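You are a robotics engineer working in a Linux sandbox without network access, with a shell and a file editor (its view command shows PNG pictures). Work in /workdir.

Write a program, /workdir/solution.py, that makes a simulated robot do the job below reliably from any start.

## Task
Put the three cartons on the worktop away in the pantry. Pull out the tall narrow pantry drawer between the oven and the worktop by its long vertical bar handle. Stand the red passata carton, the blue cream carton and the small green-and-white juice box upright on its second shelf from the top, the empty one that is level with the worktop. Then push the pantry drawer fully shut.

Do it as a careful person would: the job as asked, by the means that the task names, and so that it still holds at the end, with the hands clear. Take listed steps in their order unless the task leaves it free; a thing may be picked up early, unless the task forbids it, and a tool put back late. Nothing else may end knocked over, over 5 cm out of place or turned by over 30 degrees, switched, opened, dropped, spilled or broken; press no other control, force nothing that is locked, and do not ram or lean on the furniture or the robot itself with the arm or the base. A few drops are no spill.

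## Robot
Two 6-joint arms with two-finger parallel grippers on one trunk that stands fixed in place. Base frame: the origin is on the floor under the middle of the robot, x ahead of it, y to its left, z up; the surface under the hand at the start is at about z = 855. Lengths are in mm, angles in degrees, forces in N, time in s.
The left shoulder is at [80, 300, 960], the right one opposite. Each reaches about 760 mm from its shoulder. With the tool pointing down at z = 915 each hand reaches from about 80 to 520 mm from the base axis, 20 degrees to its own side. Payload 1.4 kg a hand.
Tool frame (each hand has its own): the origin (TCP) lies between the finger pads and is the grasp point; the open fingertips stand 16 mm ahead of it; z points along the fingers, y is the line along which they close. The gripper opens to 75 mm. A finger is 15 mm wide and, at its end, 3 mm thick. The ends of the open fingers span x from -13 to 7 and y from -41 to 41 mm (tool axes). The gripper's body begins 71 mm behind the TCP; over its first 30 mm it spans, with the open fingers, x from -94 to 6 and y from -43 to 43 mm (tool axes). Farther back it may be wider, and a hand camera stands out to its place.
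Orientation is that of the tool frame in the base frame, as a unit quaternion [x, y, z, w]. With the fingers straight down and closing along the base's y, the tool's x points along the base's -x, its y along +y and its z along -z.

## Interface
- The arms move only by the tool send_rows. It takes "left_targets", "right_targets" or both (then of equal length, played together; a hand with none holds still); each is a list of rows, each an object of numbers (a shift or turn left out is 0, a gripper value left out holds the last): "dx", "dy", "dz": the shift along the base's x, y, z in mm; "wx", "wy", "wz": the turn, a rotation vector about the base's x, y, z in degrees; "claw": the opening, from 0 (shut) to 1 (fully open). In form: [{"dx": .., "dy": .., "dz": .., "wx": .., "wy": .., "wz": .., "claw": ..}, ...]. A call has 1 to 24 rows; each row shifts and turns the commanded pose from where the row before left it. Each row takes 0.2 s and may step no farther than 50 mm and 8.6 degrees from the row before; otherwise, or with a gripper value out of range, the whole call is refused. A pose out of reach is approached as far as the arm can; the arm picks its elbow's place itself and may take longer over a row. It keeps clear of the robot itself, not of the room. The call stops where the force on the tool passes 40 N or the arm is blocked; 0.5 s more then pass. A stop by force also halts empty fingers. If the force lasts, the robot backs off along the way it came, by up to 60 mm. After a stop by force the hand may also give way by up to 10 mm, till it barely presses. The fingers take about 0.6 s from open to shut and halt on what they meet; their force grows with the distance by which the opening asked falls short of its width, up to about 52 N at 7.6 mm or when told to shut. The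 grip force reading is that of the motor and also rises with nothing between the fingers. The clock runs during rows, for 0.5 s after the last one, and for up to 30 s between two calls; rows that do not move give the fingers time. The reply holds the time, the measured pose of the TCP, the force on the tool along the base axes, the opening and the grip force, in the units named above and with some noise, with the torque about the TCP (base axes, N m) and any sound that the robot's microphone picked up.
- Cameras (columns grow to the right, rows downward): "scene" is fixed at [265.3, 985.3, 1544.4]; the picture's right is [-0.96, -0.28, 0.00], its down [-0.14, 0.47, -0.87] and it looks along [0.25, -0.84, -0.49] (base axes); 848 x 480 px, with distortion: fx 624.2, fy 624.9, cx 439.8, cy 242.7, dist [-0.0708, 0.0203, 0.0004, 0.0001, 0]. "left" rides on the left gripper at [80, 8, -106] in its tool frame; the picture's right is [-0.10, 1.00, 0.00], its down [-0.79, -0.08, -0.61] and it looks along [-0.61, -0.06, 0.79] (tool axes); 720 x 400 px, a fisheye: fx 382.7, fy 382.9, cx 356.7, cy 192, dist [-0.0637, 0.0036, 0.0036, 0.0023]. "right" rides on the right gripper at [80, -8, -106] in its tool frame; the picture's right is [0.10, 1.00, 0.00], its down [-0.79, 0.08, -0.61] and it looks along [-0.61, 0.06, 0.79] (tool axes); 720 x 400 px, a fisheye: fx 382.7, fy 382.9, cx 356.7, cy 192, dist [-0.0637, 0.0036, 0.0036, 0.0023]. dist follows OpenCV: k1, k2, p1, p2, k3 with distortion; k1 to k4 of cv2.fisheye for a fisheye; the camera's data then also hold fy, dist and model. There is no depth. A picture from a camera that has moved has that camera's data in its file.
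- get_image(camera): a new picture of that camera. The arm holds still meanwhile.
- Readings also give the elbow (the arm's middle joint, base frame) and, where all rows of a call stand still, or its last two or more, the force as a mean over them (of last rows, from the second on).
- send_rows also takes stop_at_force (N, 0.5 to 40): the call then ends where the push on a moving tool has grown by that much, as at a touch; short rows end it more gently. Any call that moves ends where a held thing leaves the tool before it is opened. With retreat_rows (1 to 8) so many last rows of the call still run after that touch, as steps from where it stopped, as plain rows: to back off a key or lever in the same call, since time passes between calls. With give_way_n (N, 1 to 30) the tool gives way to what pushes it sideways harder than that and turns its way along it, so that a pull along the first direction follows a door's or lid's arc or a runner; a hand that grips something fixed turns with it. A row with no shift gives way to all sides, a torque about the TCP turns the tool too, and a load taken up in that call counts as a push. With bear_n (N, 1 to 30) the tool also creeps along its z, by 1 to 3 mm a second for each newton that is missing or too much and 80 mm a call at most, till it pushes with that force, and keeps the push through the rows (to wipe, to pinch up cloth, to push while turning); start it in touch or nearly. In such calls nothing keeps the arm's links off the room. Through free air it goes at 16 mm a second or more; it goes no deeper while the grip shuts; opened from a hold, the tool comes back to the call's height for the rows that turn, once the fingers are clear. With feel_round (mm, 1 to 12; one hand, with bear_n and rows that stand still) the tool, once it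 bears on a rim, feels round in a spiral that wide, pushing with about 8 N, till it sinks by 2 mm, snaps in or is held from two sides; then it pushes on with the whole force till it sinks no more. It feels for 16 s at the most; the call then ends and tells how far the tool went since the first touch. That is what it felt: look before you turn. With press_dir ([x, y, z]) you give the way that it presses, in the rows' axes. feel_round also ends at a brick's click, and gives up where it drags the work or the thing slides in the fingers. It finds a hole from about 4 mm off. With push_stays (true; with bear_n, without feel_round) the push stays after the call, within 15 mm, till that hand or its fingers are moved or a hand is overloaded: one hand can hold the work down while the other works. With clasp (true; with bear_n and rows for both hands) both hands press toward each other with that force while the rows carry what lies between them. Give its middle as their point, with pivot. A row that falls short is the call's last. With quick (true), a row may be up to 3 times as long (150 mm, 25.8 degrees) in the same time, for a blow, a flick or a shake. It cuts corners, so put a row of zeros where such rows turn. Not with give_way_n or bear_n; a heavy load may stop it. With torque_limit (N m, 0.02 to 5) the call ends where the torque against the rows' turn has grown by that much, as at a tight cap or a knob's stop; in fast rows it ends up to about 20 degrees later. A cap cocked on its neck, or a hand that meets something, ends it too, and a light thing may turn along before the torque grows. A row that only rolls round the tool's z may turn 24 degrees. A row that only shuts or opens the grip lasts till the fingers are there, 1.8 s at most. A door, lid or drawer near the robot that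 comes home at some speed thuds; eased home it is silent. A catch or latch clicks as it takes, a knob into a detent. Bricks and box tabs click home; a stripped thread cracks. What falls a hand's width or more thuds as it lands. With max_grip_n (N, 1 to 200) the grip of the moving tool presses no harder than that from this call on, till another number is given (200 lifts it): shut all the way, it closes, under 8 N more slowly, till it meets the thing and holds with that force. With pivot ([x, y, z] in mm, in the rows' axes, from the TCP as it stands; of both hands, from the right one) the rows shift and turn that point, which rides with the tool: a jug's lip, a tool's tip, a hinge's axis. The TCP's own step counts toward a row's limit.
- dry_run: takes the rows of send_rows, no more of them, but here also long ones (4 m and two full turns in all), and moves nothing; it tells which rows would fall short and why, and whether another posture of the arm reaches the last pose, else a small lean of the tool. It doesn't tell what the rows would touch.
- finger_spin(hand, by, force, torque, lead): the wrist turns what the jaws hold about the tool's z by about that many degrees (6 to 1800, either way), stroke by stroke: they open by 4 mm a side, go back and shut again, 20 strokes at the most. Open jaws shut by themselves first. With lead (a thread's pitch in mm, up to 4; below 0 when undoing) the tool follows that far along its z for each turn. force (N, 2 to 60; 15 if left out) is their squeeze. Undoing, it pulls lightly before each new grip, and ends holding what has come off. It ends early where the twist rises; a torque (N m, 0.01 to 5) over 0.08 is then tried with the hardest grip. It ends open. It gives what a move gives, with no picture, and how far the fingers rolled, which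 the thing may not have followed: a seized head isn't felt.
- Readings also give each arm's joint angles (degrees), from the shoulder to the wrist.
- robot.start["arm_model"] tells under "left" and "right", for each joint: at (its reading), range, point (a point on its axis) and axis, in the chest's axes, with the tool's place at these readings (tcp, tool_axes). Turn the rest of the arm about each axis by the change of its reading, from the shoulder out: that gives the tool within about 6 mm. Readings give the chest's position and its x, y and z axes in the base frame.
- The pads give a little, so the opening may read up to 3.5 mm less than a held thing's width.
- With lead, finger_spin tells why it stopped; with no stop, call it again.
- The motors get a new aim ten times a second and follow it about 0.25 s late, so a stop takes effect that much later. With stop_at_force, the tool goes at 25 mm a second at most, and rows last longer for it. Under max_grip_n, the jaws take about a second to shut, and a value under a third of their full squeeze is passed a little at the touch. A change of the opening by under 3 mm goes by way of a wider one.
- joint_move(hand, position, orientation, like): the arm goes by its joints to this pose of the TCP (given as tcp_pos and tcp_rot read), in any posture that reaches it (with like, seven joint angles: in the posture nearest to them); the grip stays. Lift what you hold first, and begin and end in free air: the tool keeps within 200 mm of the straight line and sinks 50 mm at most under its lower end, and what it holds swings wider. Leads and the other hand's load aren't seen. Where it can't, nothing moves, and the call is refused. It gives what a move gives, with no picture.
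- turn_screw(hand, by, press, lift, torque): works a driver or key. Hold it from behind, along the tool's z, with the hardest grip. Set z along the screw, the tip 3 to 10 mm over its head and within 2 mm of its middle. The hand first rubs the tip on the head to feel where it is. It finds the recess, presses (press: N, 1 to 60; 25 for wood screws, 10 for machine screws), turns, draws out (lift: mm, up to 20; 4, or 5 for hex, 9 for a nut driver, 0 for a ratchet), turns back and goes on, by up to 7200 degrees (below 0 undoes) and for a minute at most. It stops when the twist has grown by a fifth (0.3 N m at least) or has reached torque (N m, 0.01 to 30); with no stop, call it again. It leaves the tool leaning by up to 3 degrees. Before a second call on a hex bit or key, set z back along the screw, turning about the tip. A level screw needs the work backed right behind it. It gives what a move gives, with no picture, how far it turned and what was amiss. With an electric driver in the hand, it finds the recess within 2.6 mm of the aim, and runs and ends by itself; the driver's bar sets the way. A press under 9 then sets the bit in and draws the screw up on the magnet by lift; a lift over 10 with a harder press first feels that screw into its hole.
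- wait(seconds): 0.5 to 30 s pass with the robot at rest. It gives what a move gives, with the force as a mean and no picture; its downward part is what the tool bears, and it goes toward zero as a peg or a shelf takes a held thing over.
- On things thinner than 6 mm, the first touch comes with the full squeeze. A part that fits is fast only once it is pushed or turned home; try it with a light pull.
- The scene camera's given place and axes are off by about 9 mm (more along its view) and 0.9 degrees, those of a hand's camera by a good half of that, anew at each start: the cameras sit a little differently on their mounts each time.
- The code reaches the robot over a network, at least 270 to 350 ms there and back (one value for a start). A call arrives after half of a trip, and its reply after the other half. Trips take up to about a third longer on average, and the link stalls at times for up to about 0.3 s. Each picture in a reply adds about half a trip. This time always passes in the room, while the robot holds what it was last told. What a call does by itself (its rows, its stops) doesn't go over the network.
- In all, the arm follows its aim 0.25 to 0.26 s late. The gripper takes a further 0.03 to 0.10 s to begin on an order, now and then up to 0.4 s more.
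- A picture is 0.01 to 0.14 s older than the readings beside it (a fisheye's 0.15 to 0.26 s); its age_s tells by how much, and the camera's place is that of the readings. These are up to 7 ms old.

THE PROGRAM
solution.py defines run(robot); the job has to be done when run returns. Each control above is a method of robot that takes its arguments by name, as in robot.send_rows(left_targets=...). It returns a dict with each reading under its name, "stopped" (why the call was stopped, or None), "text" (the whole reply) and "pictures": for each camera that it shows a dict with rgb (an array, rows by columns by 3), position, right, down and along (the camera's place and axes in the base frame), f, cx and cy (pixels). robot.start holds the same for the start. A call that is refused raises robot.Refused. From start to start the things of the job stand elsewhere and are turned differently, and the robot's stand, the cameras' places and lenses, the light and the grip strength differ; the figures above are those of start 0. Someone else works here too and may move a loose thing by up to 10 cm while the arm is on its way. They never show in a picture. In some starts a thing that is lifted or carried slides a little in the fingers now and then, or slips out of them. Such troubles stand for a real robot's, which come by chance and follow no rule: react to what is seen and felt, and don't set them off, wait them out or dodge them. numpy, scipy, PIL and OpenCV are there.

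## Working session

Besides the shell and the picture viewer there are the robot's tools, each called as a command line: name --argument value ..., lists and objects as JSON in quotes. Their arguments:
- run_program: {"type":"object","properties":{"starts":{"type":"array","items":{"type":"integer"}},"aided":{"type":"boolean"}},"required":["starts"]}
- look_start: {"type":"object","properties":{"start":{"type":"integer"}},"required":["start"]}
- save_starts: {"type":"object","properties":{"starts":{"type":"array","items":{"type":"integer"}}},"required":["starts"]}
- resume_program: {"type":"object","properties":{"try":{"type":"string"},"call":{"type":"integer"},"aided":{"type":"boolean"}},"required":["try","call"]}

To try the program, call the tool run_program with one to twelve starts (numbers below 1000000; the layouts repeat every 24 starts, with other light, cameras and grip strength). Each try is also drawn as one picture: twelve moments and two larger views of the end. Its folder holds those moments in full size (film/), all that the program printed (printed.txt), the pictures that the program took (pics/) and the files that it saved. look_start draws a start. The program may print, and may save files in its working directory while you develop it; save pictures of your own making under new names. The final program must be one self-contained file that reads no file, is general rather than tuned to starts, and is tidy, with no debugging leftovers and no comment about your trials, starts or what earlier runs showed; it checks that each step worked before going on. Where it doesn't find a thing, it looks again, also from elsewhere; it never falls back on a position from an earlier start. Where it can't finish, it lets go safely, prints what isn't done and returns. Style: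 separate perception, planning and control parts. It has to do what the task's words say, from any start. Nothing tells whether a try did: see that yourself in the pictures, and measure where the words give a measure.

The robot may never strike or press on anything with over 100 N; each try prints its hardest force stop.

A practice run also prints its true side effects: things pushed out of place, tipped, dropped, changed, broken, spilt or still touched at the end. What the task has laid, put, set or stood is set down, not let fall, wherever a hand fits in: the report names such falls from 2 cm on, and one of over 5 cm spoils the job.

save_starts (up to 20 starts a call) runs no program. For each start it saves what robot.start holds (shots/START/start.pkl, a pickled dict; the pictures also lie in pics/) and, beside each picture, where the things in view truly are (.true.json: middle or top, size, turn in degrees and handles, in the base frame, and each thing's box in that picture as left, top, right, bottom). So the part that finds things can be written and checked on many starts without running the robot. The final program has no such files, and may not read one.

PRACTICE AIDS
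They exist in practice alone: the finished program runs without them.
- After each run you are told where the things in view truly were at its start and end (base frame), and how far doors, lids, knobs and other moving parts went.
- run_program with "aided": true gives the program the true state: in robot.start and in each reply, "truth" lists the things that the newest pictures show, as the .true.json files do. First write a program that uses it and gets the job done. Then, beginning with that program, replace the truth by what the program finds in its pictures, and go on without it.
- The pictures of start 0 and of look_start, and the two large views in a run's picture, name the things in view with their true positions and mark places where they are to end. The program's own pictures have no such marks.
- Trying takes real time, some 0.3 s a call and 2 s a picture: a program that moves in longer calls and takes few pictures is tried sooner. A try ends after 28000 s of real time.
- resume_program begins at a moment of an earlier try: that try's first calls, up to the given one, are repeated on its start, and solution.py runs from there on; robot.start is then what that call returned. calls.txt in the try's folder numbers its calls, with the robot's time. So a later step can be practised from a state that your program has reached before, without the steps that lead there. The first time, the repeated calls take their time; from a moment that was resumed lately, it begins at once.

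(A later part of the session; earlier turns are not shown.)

```bash
cd /workdir && cat dev/hook.py dev/t_choose.py dev/data.py dev/lib.py dev/t_plan.py build.sh dev/lg.sh
```

```text
# ---------------- dev hook (not part of the final program) ----------------
import pickle as _pickle, time as _time, traceback as _tb
np.set_printoptions(linewidth=220, suppress=True, precision=1)
_LOG = []; _G = {}
_NAMES = {'passata carton': PASSATA, 'double cream carton': CREAM, 'juice box': JUICE, 'red cup': CUP}
def _short(a):
    if isinstance(a, Move): return f'Move({a.cost:.1f} {a.side} {_short(a.hold)})'
    if isinstance(a, Hold): return f'[{a.kind.name} t{a.twist:.0f} p{a.pitch:.0f} h{a.height:.0f} b{a.back:.0f}]'
    if isinstance(a, Kind): return a.name
    if isinstance(a, np.ndarray): return str(a) if a.size < 7 else '[..]'
    if isinstance(a, (tuple, list)): return '(' + ','.join(_short(x) for x in a[:3]) + ')'
    if isinstance(a, View): return a.camera
    if isinstance(a, Sighting): return f'{a.place} m{a.match:.2f} s{a.shown:.2f} o{a.outline:.2f}'
    if isinstance(a, dict): return '{' + '; '.join(f'{_short(k)}: {_short(v)}' for k, v in a.items()) + '}'
    if isinstance(a, float): return f'{a:.1f}'
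    return getattr(a, '__name__', None) or str(a)[:60]
def _truth(reply):
    out = {}
    for t in reply.get('truth') or []:
        if t['name'] == 'narrow pantry drawer':
            if 'K' not in _G:
                u = unit(np.array(t['axis'], float)); o = np.array(t['handles'][0]) * [1, 1, 0] - u * t['now']
                _G['K'] = Frame(o, np.array([u, [-u[1], u[0], 0], [0, 0, 1]]).T)
            out['op'] = t['now']
    for t in reply.get('truth') or []:
        if t['name'] in _NAMES and 'K' in _G:
            K = _G['K']; a = np.degrees(np.arctan2(K.R[1, 0], K.R[0, 0]))
            out[t['name'].split()[-2]] = np.r_[K.into(np.array([t['centre']], float))[0, :2], t['foot_top_z'][0], wrap(t['yaw'] - a, 180), t['tilt']]
    return out
class _Spy:
    def __init__(s, robot):
        s._r = robot; s.start = robot.start; s.n = 0; s.Refused = robot.Refused; s._keep('start', {}, robot.start); _truth(robot.start)
    def _keep(s, name, kw, r):
        e = {k: v for k, v in r.items() if k not in ('pictures', 'arm_model')}
        e['pictures'] = {c: {**p, 'rgb': cv2.imencode('.png', np.asarray(p['rgb']))[1]} for c, p in (r.get('pictures') or {}).items()}
        job = _G.get('job')
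        st = None
        if job is not None and job.layout is not None:
            st = dict(mean=job.layout.mean, cov=job.layout.cov, mounts={k: (m.p, m.R) for k, m in job.layout.mounts.items()},
                      places={k.name: p for k, p in job.places.items()}, held={k: (h.kind.name, h.twist, h.pitch, h.height, h.back, h.by_lid) for k, h in job.held.items()})
        _LOG.append(dict(name=name, kw=kw, reply=e, state=st, stack=list(_G.get('stack', []))))
    def __getattr__(s, name):
        def call(**kw):
            r = getattr(s._r, name)(**kw); s.n += 1; s._keep(name, kw, r); pad = '  ' * len(_G.get('stack', []))
            if name == 'send_rows':
                side = 'left' if 'left_targets' in kw else 'right'; job = _G['job']; aim = job.arms[side].chain.tool(job.arms[side].aim); got = reading_frame(r, side)
                K = job.layout.robot.R if job.layout else np.eye(3)
                print(f"{pad}#{s.n} t{r['time_s']:.0f} {side[0]} n{len(kw[side + '_targets'])} at", job.pose(side) if job.layout else '', 'err', K @ (got.p - aim.p), 'rot %.1f' % np.degrees(Rotation.from_matrix(got.R @ aim.R.T).magnitude()),
                      'F', K @ r[side + '_contact_force'], 'w', r[side + '_grip_width'], r[side + '_finger_force'], r['stopped'] or '', *[f'{k}={v}' for k, v in r.items() if 'sound' in k or 'reach' in k or 'heard' in k])
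            else:
                print(f'{pad}#{s.n} {name}', kw, 'TRUTH', _short(_truth(r)))
            return r
        return call
def _trace(cls, names):
    for name in names:
        def wrapped(self, *a, _f=getattr(cls, name), _n=name, **k):
            st = _G.setdefault('stack', []); pad = '  ' * len(st); t = _time.process_time()
            if _n not in _QUIET: print(f'{pad}> {_n}', *map(_short, a))
            st.append(_n)
            try: r = _f(self, *a, **k)
            except Exception as e:
                print(f'{pad}! {_n} {e!r}'); raise
            finally: st.pop()
            if _n == 'look': print(f'{pad}  layout', self.layout.mean[:3], self.layout.mean[Layout.PARTS[a[0]]], 'op %.1f' % self.layout.opening)
            elif _n == 'check_hold': print(f'{pad}< hold', r, _short(self.held[a[0]]))
            elif r is not None and _n != 'calibrate': print(f'{pad}< {_n} cpu {_time.process_time() - t:.1f}', _short(r))
            return r
        setattr(cls, name, wrapped)
_QUIET = {'look', 'check_hold', 'note_things', 'regrasp'}
_SKIP = {'pose', 'space', 'go', 'planner', 'tool', 'study', 'travel', 'park'}
_trace(Job, [n for n, f in vars(Job).items() if callable(f) and not n.startswith('_') and n not in _SKIP])
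_init = Job.__init__
def _init2(self, robot): _G['job'] = self; self.layout = None; _init(self, robot)
Job.__init__ = _init2
_run = run
def run(robot):
    spy = _Spy(robot)
    try: _run(spy)
    except Exception:
        print(_tb.format_exc())
        for c in ('scene', 'left', 'right'): spy.get_image(camera=c)
    finally:
        print('CPU', _time.process_time()); _pickle.dump(_LOG, open('log.pkl', 'wb'))
# t_choose.py run:n : what would choose() do from the logged state
from data import *
for a in sys.argv[1:]:
    run,n=a.split(':'); run=run if 'start' in run else run.replace('_','_start'); d=next(pictures(run,int(n))); J=Job.__new__(Job); J.layout=d['layout']; J.doubted=set(); J.missed=[]
    J.things={k:Sighting(p,np.eye(4)) for k,p in d['places'].items()}; t=time.time(); print({k.name:p for k,p in d['places'].items()})
    for k in J.left_over: print(k.name,[(round(m.cost),m.side[0],m.hold.twist,m.hold.pitch,m.hold.height) for m in J.planner().picks(k)[:6]])
    m,o=J.choose(); print(a,m.cost,m.side,m.hold,m.poses,time.time()-t)
from lib import *
KINDS={k.name:k for k in (*CARTONS,CUP)}
def layout_of(st):
    L=Layout(st['mean'][:3],{k:Frame(p,R) for k,(p,R) in st['mounts'].items()}); m,c=st['mean'],st['cov']
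    if len(m)==22:
        i=np.r_[0:15,17:23,25]; L.mean[i]=m; L.cov[np.ix_(i,i)]=c
    else: L.mean,L.cov=m,c
    return L
def pictures(run,first=0):
    """yield dict(n, view, layout, truth{kind:(place,tilt,raw)}, held, stack, places)"""
    L=pickle.load(open(f'runs/{run}/log.pkl','rb')); n0=int(run.split('start')[1])%24; read=L[0]['reply']
    T0={t['name']:t for t in L[0]['reply'].get('truth') or []}
    d=T0.get('narrow pantry drawer')
    if d:
        u=unit(np.array(d['axis'],float)); rob=Frame(np.array(d['handles'][0])*[1,1,0]-u*d['now'],np.array([u,[-u[1],u[0],0],[0,0,1]]).T).inverse()
    else: rob=true_robot(n0)
    a=np.degrees(np.arctan2(rob.R[1,0],rob.R[0,0]))
    cal=next(i for i,e in enumerate(L) if e['stack'] and e['stack'][0]!='survey') if any(e['stack'] and e['stack'][0]!='survey' for e in L) else len(L)-1
    for n,e in enumerate(L):
        if 'left_tcp_pos' in e['reply']: read=e['reply']
        if n<first: continue
        for cam,p in e['reply']['pictures'].items():
            st=L[min(max(n+1,cal),len(L)-1)]['state']; lay=layout_of(st)
            v=mkview(cam,{**p,'rgb':cv2.imdecode(p['rgb'],1)},read)
            if cam!='scene': v.mask_hand(lay.mounts[cam],read[cam+'_grip_width'])
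            tr={}
            for t in e['reply'].get('truth') or []:
                if t['name'] in NAMES: tr[NAMES[t['name']]]=(np.r_[rob.out(np.array([t['centre']],float))[0,:2],t['foot_top_z'][0],wrap(t['yaw']+a)],t['tilt'],t)
            held=e['state']['held'] if e['state'] else {}
            yield dict(n=n,view=v,layout=lay,truth=tr,held={s:Hold(KINDS[h[0]],*h[1:]) for s,h in held.items()},stack=e['stack'],rob=rob,read=read,
                       places={KINDS[k]:p for k,p in (e['state']['places'] if e['state'] else {}).items()})
import sys,os,glob,time,pickle,json
os.environ.setdefault('OMP_NUM_THREADS','1'); os.environ.setdefault('OPENBLAS_NUM_THREADS','1')
sys.path.insert(0,'/workdir/dev'); sys.path.insert(0,'/workdir')
import util
from util import truth,kframe,start,loadpic
os.system('cd /workdir && cat src/[a-e]_*.py > dev/_sol%d.py'%os.getpid())
import importlib; S=importlib.import_module('_sol%d'%os.getpid())
import atexit; atexit.register(lambda p='/workdir/dev/_sol%d.py'%os.getpid(): os.remove(p))
globals().update({k:v for k,v in vars(S).items() if not k.startswith('__')})
np.set_printoptions(linewidth=200,suppress=True,precision=1)
NAMES={'passata carton':PASSATA,'double cream carton':CREAM,'juice box':JUICE,'red cup':CUP}
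def true_robot(n):
    o,R=kframe(n); return Frame(o,R).inverse()
def true_places(n,T=None):
    rob=true_robot(n); T=T or truth(n); a=np.degrees(np.arctan2(rob.R[1,0],rob.R[0,0])); out={}
    for k,kind in NAMES.items():
        if k in T: out[kind]=np.r_[rob.out(np.array([T[k]['centre']]))[0,:2],T[k].get('foot_top_z',[855])[0],wrap(T[k]['yaw']+a)]
    return out
def mkview(cam,pic,read):
    v=View(cam,pic,{})
    for s in SIDES: v.readings[s]=arm_chain(Frame(),s).readings(reading_frame(read,s))
    return v
def mounts_of(s): return {h:reading_frame(s,h).inverse()@View(h,s['pictures'][h],{}).given for h in SIDES}
def stand_of(n):
    r=true_robot(n); return np.r_[r.p[:2],np.degrees(np.arctan2(r.R[1,0],r.R[0,0]))]
def draw_edges(L,v,im=None):
    im=np.clip(v.rgb[...,::-1]*1.3,0,255).astype(np.uint8).copy() if im is None else im
    f=L.frame(v); m=EdgeMarks(v,f,kitchen_edges(L.opening,f.p),L.screens(v))
    for p in m.pixels: cv2.circle(im,tuple((p*8).astype(int)),8,(0,255,0),-1,shift=3)
    return im
def montage(ims,cols,path='pics/a.png',scale=1):
    h=max(i.shape[0] for i in ims); w=max(i.shape[1] for i in ims)
    ims=[np.pad(i,((0,h-i.shape[0]),(0,w-i.shape[1]),(0,0))) for i in ims]
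    while len(ims)%cols: ims.append(ims[0]*0)
    im=np.vstack([np.hstack(ims[i:i+cols]) for i in range(0,len(ims),cols)])
    cv2.imwrite(path,cv2.resize(im,None,fx=scale,fy=scale,interpolation=cv2.INTER_AREA))
def draw_box(im,v,frame,kind,F,col=(0,255,255)):
    uv=v.pixels(frame.into(F.out(corners(kind)[:8])))
    for i in range(8):
        for k in (1,2,4):
            if i&k and min(uv[i,0],uv[i^k,0])>-5000: cv2.line(im,tuple((uv[i]*8).astype(int)),tuple((uv[i^k]*8).astype(int)),col,1,cv2.LINE_AA,3)
def report(si,tp):
    out=''
    for k in (*CARTONS,CUP):
        if k in si:
            s=si[k]; e=s.place-tp[k] if k in tp else s.place; e[3]=wrap(e[3],180)*(k is not CUP)
            out+=f' | {k.name[:4]} {e[0]:4.0f}{e[1]:4.0f}{e[3]:4.0f} sd{s.spread[:2].max():3.0f}{s.spread[3]:3.0f} m{s.match:.2f} s{s.shown:.2f} {s.pixels:5.0f}'
        else: out+=f' | {k.name[:4]} '+'-'*36
    return out
from lib import *
def hs(h): return f'q{h.quarter} p{h.pitch} h{h.height:.0f} b{h.back:.0f}'
for n in map(int,sys.argv[1:]):
    rob=true_robot(n); ch={h:Chain(rob@Frame((60,300*s,960))) for h,s in SIDES.items()}; places=true_places(n)
    t=time.time(); P=Planner(rob,ch,0,places); m=P.pull(); op=(tool_frame(m.poses[-2]).p-tool_frame(m.poses[-2]).R[:,2]*BAR_DEPTH)[0]
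    print(f'== {n} pull {m.side} cost {m.cost:.1f} op {op:.0f}',m.poses[1],m.poses[-2],f'{time.time()-t:.1f}s',[P.park(s) for s in SIDES])
    left=list(CARTONS); steps=0
    while left and steps<8:
        steps+=1; t=time.time(); P=Planner(rob,ch,op,places); pk={k:P.picks(k) for k in left}
        d=cheapest(P.direct(pk[k]) for k in left); t1=time.time()-t
        if d.cost<40+8*(3-len(left)):
            s=P.shelve(d.side,d.hold); k=d.hold.kind; places[k]=d.hold.place(s.poses[-2]); left.remove(k)
            print(f'   {k.name:15s} direct {d.side} {hs(d.hold)} cost {d.cost:.1f} (hold {d.hold.cost:.1f} shelf {s.cost:.1f}) grasp',d.poses[1],'->',s.poses[-2],'tilt',d.hold.pitch-s.poses[0][4],f'{t1:.1f}s'); continue
        k=min(left,key=lambda k:pk[k][0].cost if pk[k] else 1e9)
        if not pk[k]: print('   NO PICK',[k.name for k in left]); break
        on=P.onward(k); r=P.relayed(pk[k],on); d=P.direct(pk[k])
        if d.cost<r.cost:
            s=P.shelve(d.side,d.hold); k=d.hold.kind; places[k]=d.hold.place(s.poses[-2]); left.remove(k)
            print(f'   {k.name:15s} DIRECT {d.side} {hs(d.hold)} cost {d.cost:.1f} (hold {d.hold.cost:.1f} shelf {s.cost:.1f}) relay {r.cost:.1f} grasp',d.poses[1],'->',s.poses[-2],'tilt',d.hold.pitch-s.poses[0][4],f'{time.time()-t:.1f}s'); continue
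        if not np.isfinite(r.cost): print('   NO RELAY',k.name,len(on[0])); break
        s=P.set_aside(r.side,r.hold,on); places[k]=r.hold.place(s.poses[1])
        print(f'   {k.name:15s} relay {r.side} {hs(r.hold)} cost {r.cost:.1f} (direct {d.cost:.1f} pick {pk[k][0].cost:.1f} onward {on[1][0]:.1f}) grasp',r.poses[1],'->',s.poses[1],f'{time.time()-t:.1f}s')
    m=Planner(rob,ch,op,places).push(); print(f'   push {m.side} {m.cost:.1f}',flush=True)
#!/bin/bash
cd /workdir; cat src/[a-e]_*.py > solution.py
if [ "$1" = dev ]; then cat dev/hook.py $2 >> solution.py; fi
python3 -c "import ast;ast.parse(open('solution.py').read())" && wc -l solution.py
#!/bin/bash
# usage: lg.sh run from to  (call numbers)
grep -v "layout \[\|look_for\|regrasp\|> watch" runs/$1/printed.txt | sed -n "/#$2 /,/#$3 /p" | sed 's/get_image {.camera.: .\([a-z]*\).}/IMG \1/; s/ carton//g; s/  */ /g; s/\[ /[/g; s/\. / /g; s/\.\]/]/g; s/; red.*//; s/; cup.*//' | cut -c1-${4:-150}
```

```bash
cd /workdir && sed -n 1,380p src/b_perception.py
```

```text
# ======================================================================================================
# Perception
# ======================================================================================================

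DARK_LINE, ROD, BRIGHT_LINE, ANY_STEP = 2, 3, 4, 0
ARM_DRIFT = np.array([0.15, 0.15, 0.2, 0.25, 0.25, 0.25, 0.01, 0.01])  # degrees from one picture to the next


def reading_frame(reply, side):
    return Frame(reply[f"{side}_tcp_pos"], Rotation.from_quat(reply[f"{side}_tcp_rot"]).as_matrix())


def arm_chain(robot, side, errors=np.zeros(8)):
    """An arm whose joints stand off their readings by errors[:6] and whose base leans by errors[6:]."""
    return Chain(robot @ Frame((60, 300 * SIDES[side], 960), spin(0, errors[6]) @ spin(1, errors[7])), errors[:6])


class View:
    """One picture with its lens. `given` is the camera's frame as the robot tells it, `readings` the joints'."""

    def __init__(self, camera, picture, readings):
        left, _, right = np.linalg.svd(np.array([picture["right"], picture["down"], picture["along"]]).T)
        self.camera, self.given = camera, Frame(picture["position"], left @ right)
        self.focal, self.centre = np.array([picture["f"], picture["fy"]]), np.array([picture["cx"], picture["cy"]])
        self.distortion, self.fisheye = np.array(picture["dist"], float), picture["model"] == "fisheye"
        self.rgb = np.asarray(picture["rgb"], np.float32)
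        self.grey = self.rgb.mean(2)
        self.free = np.ones(self.grey.shape, np.float32)
        self.readings = readings

    def pixels(self, points):
        """Where points in the camera's frame show; far outside the picture for those that cannot."""
        k, z = self.distortion, points[..., 2]
        if self.fisheye:
            r = np.hypot(points[..., 0], points[..., 1]) + 1e-9
            angle = np.arctan2(r, z)
            xy = points[..., :2] * (angle * np.polyval([*k[::-1], 1], angle ** 2) / r)[..., None]
            unseen = angle > 1.3
        else:
            xy = points[..., :2] / np.maximum(z, 1)[..., None]
            r2 = (xy ** 2).sum(-1, keepdims=True)
            shear = k[[3, 2]]
            xy = xy * (np.polyval([k[4], k[1], k[0], 1], r2) + 2 * (xy @ shear)[..., None]) + shear * r2
            unseen = (r2[..., 0] > 3) | (z < 1)
        return np.where(unseen[..., None], -1e4, xy * self.focal + self.centre)

    def rays(self, pixels):
        matrix = np.array([[self.focal[0], 0, self.centre[0]], [0, self.focal[1], self.centre[1]], [0, 0, 1]])
        undistort = cv2.fisheye.undistortPoints if self.fisheye else cv2.undistortPoints
        xy = undistort(np.asarray(pixels, float).reshape(-1, 1, 2), matrix, self.distortion)[:, 0]
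        return unit(np.c_[xy, np.ones(len(xy))])

    def outline(self, points):
        """A mask of the pixels within the hull of these points of the camera's frame."""
        mask = np.zeros(self.grey.shape, np.uint8)
        pixels = self.pixels(points)
        pixels = pixels[pixels[:, 0] > -5e3].astype(np.int32)
        if len(pixels) > 2:
            cv2.fillConvexPoly(mask, cv2.convexHull(pixels), 1)
        return cv2.dilate(mask, np.ones((9, 9), np.uint8)).astype(bool)

    def mask_hand(self, mount, width):
        """Leave out the pixels that show the gripper itself or lie outside the lens's circle."""
        finger = np.array([(-1, -1, 16), (12, -1, 17), (-16, -1, -5), (-37, -1, -38), (-60, -1, -70),
                           (12, 18, -52), (12, 24, -68), (9, 15, -85)]) + [0, width / 2, 0]
        rows, columns = np.indices(self.grey.shape)
        hidden = np.hypot(columns - self.centre[0], rows - self.centre[1]) > 370
        for part in (finger, finger * [1, -1, 1], grid([7.6], np.linspace(-60, 60, 7), (-64, -110))):
            hidden |= self.outline(mount.into(part))
        self.free = (~hidden).astype(np.float32)

    @cached_property
    def balanced(self):
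        return self.rgb / np.median((self.rgb[::4, ::4] + 1) / (self.grey[::4, ::4, None] + 1), (0, 1))

    @cached_property
    def colours(self):
        """For each pixel, from 0 to 1, how clearly it is red, green, blue and yellow."""
        r, g, b = np.moveaxis(self.balanced, -1, 0)
        leads = stack((r - np.maximum(g, b) - 3) / (r + 8), (g - np.maximum(r, b) - 2) / (g + 8),
                      (b - np.maximum(r, g) - 3) / (b + 8), (np.minimum(r, g) - b - 3) / (np.maximum(r, g) + 8))
        return np.clip((leads - (0.25, 0.03, 0.1, 0.3)) / (0.2, 0.13, 0.16, 0.17), 0, 1).astype(np.float32)

    @cached_property
    def inked(self):
        """The view with a grey picture in which coloured ink of any hue is darker than its surroundings."""
        low, high = self.balanced.min(2), self.balanced.max(2)
        return changed(self, grey=np.maximum(low - 0.2 * (high - low), 0).astype(np.float32))


def changed(thing, **values):
    thing = copy.copy(thing)
    vars(thing).update(values)
    return thing


def sample(image, pixels):
    """The image's values at these pixels, 0 outside."""
    count = pixels.size // 2
    rows = np.zeros((count // 256 + 1, 256, 2), np.float32)
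    rows.reshape(-1, 2)[:count] = pixels.reshape(-1, 2)
    values = cv2.remap(image, rows, None, cv2.INTER_LINEAR).reshape(-1, *image.shape[2:])
    return values[:count].reshape(pixels.shape[:-1] + image.shape[2:])


def free_path(eye, directions, blocks):
    """How far each ray goes before it enters one of the blocks."""
    reach = np.full(len(directions), 1e4)
    for row in blocks:
        R = spin(2, row[6])
        half, start = row[3:6] + 0.85 * row[7] - 2, (eye - row[:3]) @ R
        inverse = 1 / (R.T @ directions.T + 1e-9)
        middle, span = -np.atleast_2d(start).T * inverse, half[:, None] * np.abs(inverse)
        enter, leave = (middle - span).max(0), (middle + span).min(0)
        reach = np.where((enter > 0) & (enter < leave), np.minimum(reach, enter), reach)
    return reach


# ---- straight edges: where the kitchen, the cameras and the hands are

def kitchen_edges(opening, eye):
    """Rows (one end, other end, darker side or 0, sort, whether it moves with the drawer) as seen from eye."""
    rows = []

    def edge(u, v, z, look, moves=False, faces=()):
        ends = np.array([np.broadcast_to(span, 2) for span in (u, v, z)], float).T + [opening * moves, 0, 0]
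        if not faces or any(np.dot(eye - ends[0], face) > 0 for face in faces):
            rows.append([*ends.ravel(), *((0, 0, 0, look) if np.isscalar(look) else (*look, 1)), moves])

    front, side, top = PANTRY_FRONT, PANTRY_SIDE, 1468.8
    edge(0, 0, (240, 1390), ROD, True)
    edge(front, -768.6, (875, 1444), (0, 1, 0))
    edge(front, (-768, -146), 875.1, (0, 0, 1))
    edge(-48.5, -230.8, (973, 1260), (0, 1, 0))
    edge(-48.5, (-669, -231), 972.5, (0, 0, -1))
    edge(front, -773, (143, 875), DARK_LINE)
    edge(front, (-750, -150), 746, DARK_LINE)
    edge(-48.2, (-1050, side), top, (1, 0, -1))
    edge((-631, -50), side, top, (0, 1, -1))
    edge(-631.6, side, (860, top), (1, 0, 0))
    edge((-631, -100), 172, WORKTOP, (0, -1, 1))
    edge(WORKTOP_FRONT, (172, 1400), WORKTOP, (1, 0, -1))
    edge(WORKTOP_FRONT, (196, 1400), 826.3, (1, 0, 1))
    edge(WALL, (172, 1400), WORKTOP, DARK_LINE)
    edge(-104.3, 196, (143, 800), (0, -1, 0))
    for z in (384, 677):
        edge(-104.3, (196, 1080), z, DARK_LINE)
    if eye[1] < 150:
        edge(front, side, (880, 1440), (-1, -1, 0))
    if opening < 40:
        edge(front, 145.3, (143, 1444), (0, 1, 0), True)
        edge(front, (-145, 145), 1443.8, (0, 0, 1), True)
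        edge(front, -145.9, (875, 1444), (0, -1, 0))
        edge(front, -147.7, (143, 875), DARK_LINE)
        edge(front, (-1050, -150), 143, (0, 0, -1))
        return np.array(rows)
    edge(front, 147, (200, 1440), ANY_STEP, True, [(1, 0, 0), (0, 1, 0)])
    edge(-66, 147, (200, 1440), ANY_STEP, True, [(-1, 0, 0), (0, 1, 0)])
    edge(-66, -147, (200, 1440), ANY_STEP, True, [(-1, 0, 0), (0, -1, 0)])
    edge(front, 147.4, (200, 1440), ANY_STEP, False, [(1, 0, 0), (0, -1, 0)])
    for sign in (1, -1):
        for z, up in ((562, 1), (839.6, -1), (SHELF, 1), (1119, -1), (1130, 1)):
            edge((-45, opening - 85), 128 * sign, z, ANY_STEP, False, [(0, sign, 0), (0, 0, up)])
        for z in (RAIL_HEIGHT, RAIL_HEIGHT + 280):
            edge((-45, opening - 85), RAIL_SIDE * sign, z, BRIGHT_LINE)
    return np.array(rows)


def finger_edges(side):
    """The outline of the open fingers as their own camera sees it, in the tool frame."""
    rows, half = [], FULL_GRIP / 2
    for sign in (1, -1):
        inner = [(x, sign * (half - 1.1), z) for x, z in ((-1.2, 12), (-15.7, -5), (-26.4, -22), (-36.9, -38))]
        outer = [(11.9, sign * (half + y), z) for y, z in ((-1.6, 14), (4.4, -18.4), (18.3, -51.8))]
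        for line, dark in ((inner, sign), (outer, -sign)):
            rows += [[*a, *b, 0, dark, 0, 1, 0] for a, b in zip(line, line[1:])]
    sign = SIDES[side]
    rows.append([7.6, 6 * sign, -64, 7.6, 26 * sign, -64, 0, 0, -1, 1, 0])
    rows.append([7.7, -2 * sign, -74, 7.7, -22 * sign, -74, 0, 0, -1, 1, 0])
    return np.array(rows)


class EdgeMarks:
    """Points every few pixels along the visible parts of a model's edges."""

    def __init__(self, view, frame, edges, blocks=(), spacing=9):
        points = np.linspace(edges[:, :3], edges[:, 3:6], 240, axis=1)[:, 3:-3]
        pixels = view.pixels(frame.into(points))
        run = np.minimum(np.linalg.norm(np.diff(pixels, axis=1, prepend=pixels[:, :1]), axis=2), 50).cumsum(1)
        chosen = (np.diff(run // spacing, axis=1, prepend=0) > 0) & (sample(view.free, pixels) > 0.99)
        to_eye = points[chosen] - frame.p
        chosen[chosen] = free_path(frame.p, unit(to_eye), blocks) > np.linalg.norm(to_eye, axis=1) - 10
        edges = edges[np.nonzero(chosen)[0]]
        self.view, self.points, self.pixels, self.moves = view, points[chosen], pixels[chosen], edges[:, 10:]
        direction = unit(edges[:, 3:6] - edges[:, :3])
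        self.along = unit(view.pixels(frame.into(self.points + direction)) - self.pixels)
        self.across = self.along[:, ::-1] * [-1, 1]
        self.sort = np.where(edges[:, 9] == 1, np.sign(self.offsets(frame, edges[:, 6:9])), edges[:, 9])
        rim = unit(np.cross(direction, self.points - frame.p)) * BAR_RADIUS
        self.half_width = np.abs(self.offsets(frame, rim)) * (self.sort == ROD)

    def offsets(self, frame, shift=0.0):
        """How far the marks move across their edges with the camera at this frame."""
        return ((self.view.pixels(frame.into(self.points + shift)) - self.pixels) * self.across).sum(1)

    def peaks(self, reach):
        """For each mark, in half pixels from -reach to reach, where the picture has an edge of its sort."""
        pad = int(self.half_width.max()) + 3
        steps = np.arange(-reach - pad, reach + pad + 1.0)
        at = self.pixels[:, None] + steps[:, None] * self.across[:, None]
        rows = [sample(self.view.grey, at + k * self.along[:, None]) for k in (-3, -1.5, 0, 1.5, 3)]
        grey = np.mean(rows, 0)
        slope, curve = gaussian_filter1d(grey, 0.9, order=1), 1.5 * gaussian_filter1d(grey, 1.1, order=2)
        askew = gaussian_filter1d(np.abs(rows[4] + rows[3] - rows[1] - rows[0]) / 9, 1)
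        sort = self.sort[:, None]
        strength = np.select([np.abs(sort) == 1, sort == DARK_LINE, sort == BRIGHT_LINE],
                             [-sort * slope, curve, -curve], np.abs(slope))
        strength = np.maximum(strength - 0.7 * askew, 0) / (gaussian_filter1d(grey, 3) + 25)
        strength *= gaussian_filter1d(sample(self.view.free, at), 1) > 0.99
        for i in np.flatnonzero(self.sort == ROD):
            flanks = [np.interp(steps + sign * self.half_width[i], steps, strength[i]) for sign in (1, -1)]
            strength[i] = np.sqrt(flanks[0] * flanks[1])
        a, b, c = strength[:, :-2], strength[:, 1:-1], strength[:, 2:]
        mark, step = np.nonzero((b > a) & (b >= c) & (b > 0.008) & (np.abs(steps[1:-1]) < reach - 1))
        a, b, c = a[mark, step], b[mark, step], c[mark, step]
        where = 2 * (steps[step + 1] + 0.5 * (a - c) / (a - 2 * b + c) + reach)
        weight, low = b * b / (b * b + 0.03 ** 2), where.astype(int)
        table = np.zeros((len(self.pixels), 4 * reach + 2))
        np.add.at(table, (mark, low), weight * (1 - where + low))
        np.add.at(table, (mark, low + 1), weight * (where - low))
        return table


def align(peaks, slopes, start, tries, noise):
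    """Find the standard normal x that best lays marks, moved by slopes @ (x - start), on their peaks.
    Returns x, its information matrix, a score and each mark's support."""
    reach = peaks.shape[1] // 4
    places, marks, size = np.arange(peaks.shape[1]) / 2 - reach, np.arange(len(peaks)), len(start)

    def blurred(table, width):
        return gaussian_filter1d(table, 2 * width, mode="constant") * 2 * width * np.sqrt(2 * np.pi)

    def lookup(table, xs):
        return table[marks, np.clip(np.round(2 * ((xs - start) @ slopes.T + reach)).astype(int), 0, len(places) - 1)]

    def scores(table, xs):
        return (np.log1p(np.minimum(lookup(table, xs), 1) / 0.3) - 0.35).sum(1) - (xs ** 2).sum(1)

    xs, widths = start[None], [1.5, 1.0]
    if tries:
        xs = np.vstack([xs, np.random.default_rng(0).normal(size=(tries, size))])
        xs = xs[np.argsort(-scores(blurred(peaks, max(2, reach / 10)), xs))[:30]]
        widths = [w for w in (6, 4, 3, 2) if w <= max(2, reach / 8)] + widths
    for width in widths:
        mass, moment = blurred(peaks, width), blurred(peaks * places, width)
        for _ in range(4):
            support = lookup(mass, xs)
            target = lookup(moment, xs) / (support + 1e-6) + slopes @ start
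            weight = support / (support + 0.3) / noise ** 2
            information = (slopes.T * weight[:, None]) @ slopes + np.eye(size)
            xs = np.linalg.solve(information, ((weight * target) @ slopes)[..., None])[..., 0]
    score = scores(mass, xs)
    best = np.argmax(score)
    return xs[best], information[best], score[best], support[best]


@dataclass
class EdgeFit:
    """Parameters with their covariance, a score, and the share of the marks that lie on an edge."""
    mean: np.ndarray
    cov: np.ndarray
    score: float = 0.0
    found: float = 0.0


def fit_edges(mean, cov, marks_at, shifts_of, noise, peaks_of=EdgeMarks.peaks, tries=3000):
    """Improve a Gaussian estimate of parameters by a picture's edges. marks_at(p) gives the marks for the
    parameters p, and shifts_of(marks, p, q) how far those move across their edges if p becomes q."""
    root, x, fit = np.linalg.cholesky(cov), np.zeros(len(mean)), EdgeFit(mean, cov)
    for tries in (tries, 0, 0):
        marks = marks_at(fit.mean)
        if len(marks.points) < 12:
            return EdgeFit(mean, cov)
        slopes = np.transpose([50 * shifts_of(marks, fit.mean, fit.mean + 0.02 * step) for step in root.T])
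        reach = int(np.clip(3 * np.percentile(np.linalg.norm(slopes, axis=1), 80), 10, 64)) if tries else 8
        x, information, score, support = align(peaks_of(marks, reach), slopes, x, tries, noise)
        fit = EdgeFit(mean + root @ x, root @ np.linalg.solve(information, root.T), score, np.mean(support > 0.2))
    return fit


def fit_mount(side, mount, views):
    """Correct a hand camera's frame in the tool frame by the fingers that it sees."""
    whole = changed(views[0], free=np.ones_like(views[0].free))

    def peaks_of(marks, reach):
        return np.mean([changed(marks, view=changed(whole, grey=view.grey)).peaks(reach) for view in views], 0)

    fit = fit_edges(np.zeros(6), np.diag(np.array([3, 3, 6, 0.3, 0.3, 0.3]) ** 2),
                    lambda p: EdgeMarks(whole, mount.nudged(p), finger_edges(side)),
                    lambda marks, p, q: marks.offsets(mount.nudged(q)), 1.0, peaks_of)
    return mount.nudged(fit.mean)


def arm_covariance():
    """An arm's base leans a little. Its joints are off by a few degrees, which mostly cancel at the fingertips."""
    chain, spread = Chain(), np.diag(np.array([1.2, 2.5, 2.5, 3.0, 2.5, 2.5]) ** 2)
    middle = np.array([0, 27, 93, 60, 0, 0])
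    slopes = (chain.tool(middle + np.eye(6)).p - chain.tool(middle).p).T
    return block_diag(np.linalg.inv(np.linalg.inv(spread) + slopes.T @ slopes / 14 ** 2), 0.25 ** 2, 0.8 ** 2)


class Layout:
    """A Gaussian estimate of where the robot stands in the kitchen, how the scene camera and the arms
    differ from what is told of them, and how far the pantry is open."""
    PARTS = {"robot": slice(0, 3), "scene": slice(3, 9), "left": slice(9, 17), "right": slice(17, 25),
             "opening": slice(25, 26)}

    def __init__(self, stand, mounts):
        self.mean, self.mounts, self.score = np.r_[stand, np.zeros(23)], mounts, 0.0
        self.cov = block_diag(np.diag(np.array([20, 20, 1.5, 5, 5, 10, 0.6, 0.6, 0.6]) ** 2),
                              arm_covariance(), arm_covariance(), 0.25)

    @property
    def robot(self):
        return upright(np.insert(self.mean[:3], 2, 0))

    @property
    def opening(self):
        return self.mean[-1]

    def chain(self, side):
        return arm_chain(self.robot, side, self.mean[self.PARTS[side]])

    def frame(self, view):
        """Where the picture was taken from."""
        if view.camera == "scene":
            return (self.robot @ view.given).nudged(self.mean[self.PARTS["scene"]])
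        return self.chain(view.camera).tool(view.readings[view.camera]) @ self.mounts[view.camera]

    def loosened(self, part, spread):
        extra = np.zeros(len(self.mean))
        extra[self.PARTS[part]] = np.square(spread)
        return changed(self, cov=self.cov + np.diag(extra))

    def opened(self, opening, spread):
        return changed(self, mean=np.r_[self.mean[:-1], opening], cov=block_diag(self.cov[:-1, :-1], spread ** 2))

    def screens(self, view):
        """What may hide something from this camera, apart from loose things."""
        blocks = fixed_blocks() + pantry_blocks(max(self.opening, 0.0)) + trunk_blocks(self.robot)
        for side, readings in view.readings.items():
            if side != view.camera:
                blocks += self.chain(side).blocks(readings)
        return blocks

    def fitted(self, view, things=()):
        """The estimate improved by the kitchen's edges in the picture, if enough of them are found."""
        def marks_at(mean):
            layout = changed(self, mean=mean)
            frame = layout.frame(view)
            return EdgeMarks(view, frame, kitchen_edges(layout.opening, frame.p), layout.screens(view) + list(things))

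        def shifts_of(marks, old, new):
            return marks.offsets(changed(self, mean=new).frame(view), marks.moves * [new[-1] - old[-1], 0, 0])

        prior = self if view.camera == "scene" else self.loosened(view.camera, ARM_DRIFT)
        fit = fit_edges(prior.mean, prior.cov, marks_at, shifts_of, 2.5)
        if view.camera != "scene" and fit.found < 0.8:
            wider = fit_edges(prior.mean, self.loosened(view.camera, 4 * ARM_DRIFT).cov, marks_at, shifts_of, 2.5)
            fit = wider if wider.score > fit.score + 15 else fit
        return changed(self, mean=fit.mean, cov=fit.cov, score=self.score + fit.score) if fit.found > 0.3 else prior

    def calibrated(self, views):
        """Fit all pictures. Each gets a turn to go first, so that one false match cannot mislead the rest."""
        results = []
        for first in range(len(views)):
            layout = self
            for view in views[first:] + views[:first]:
                layout = layout.fitted(view)
            results.append(layout)
```

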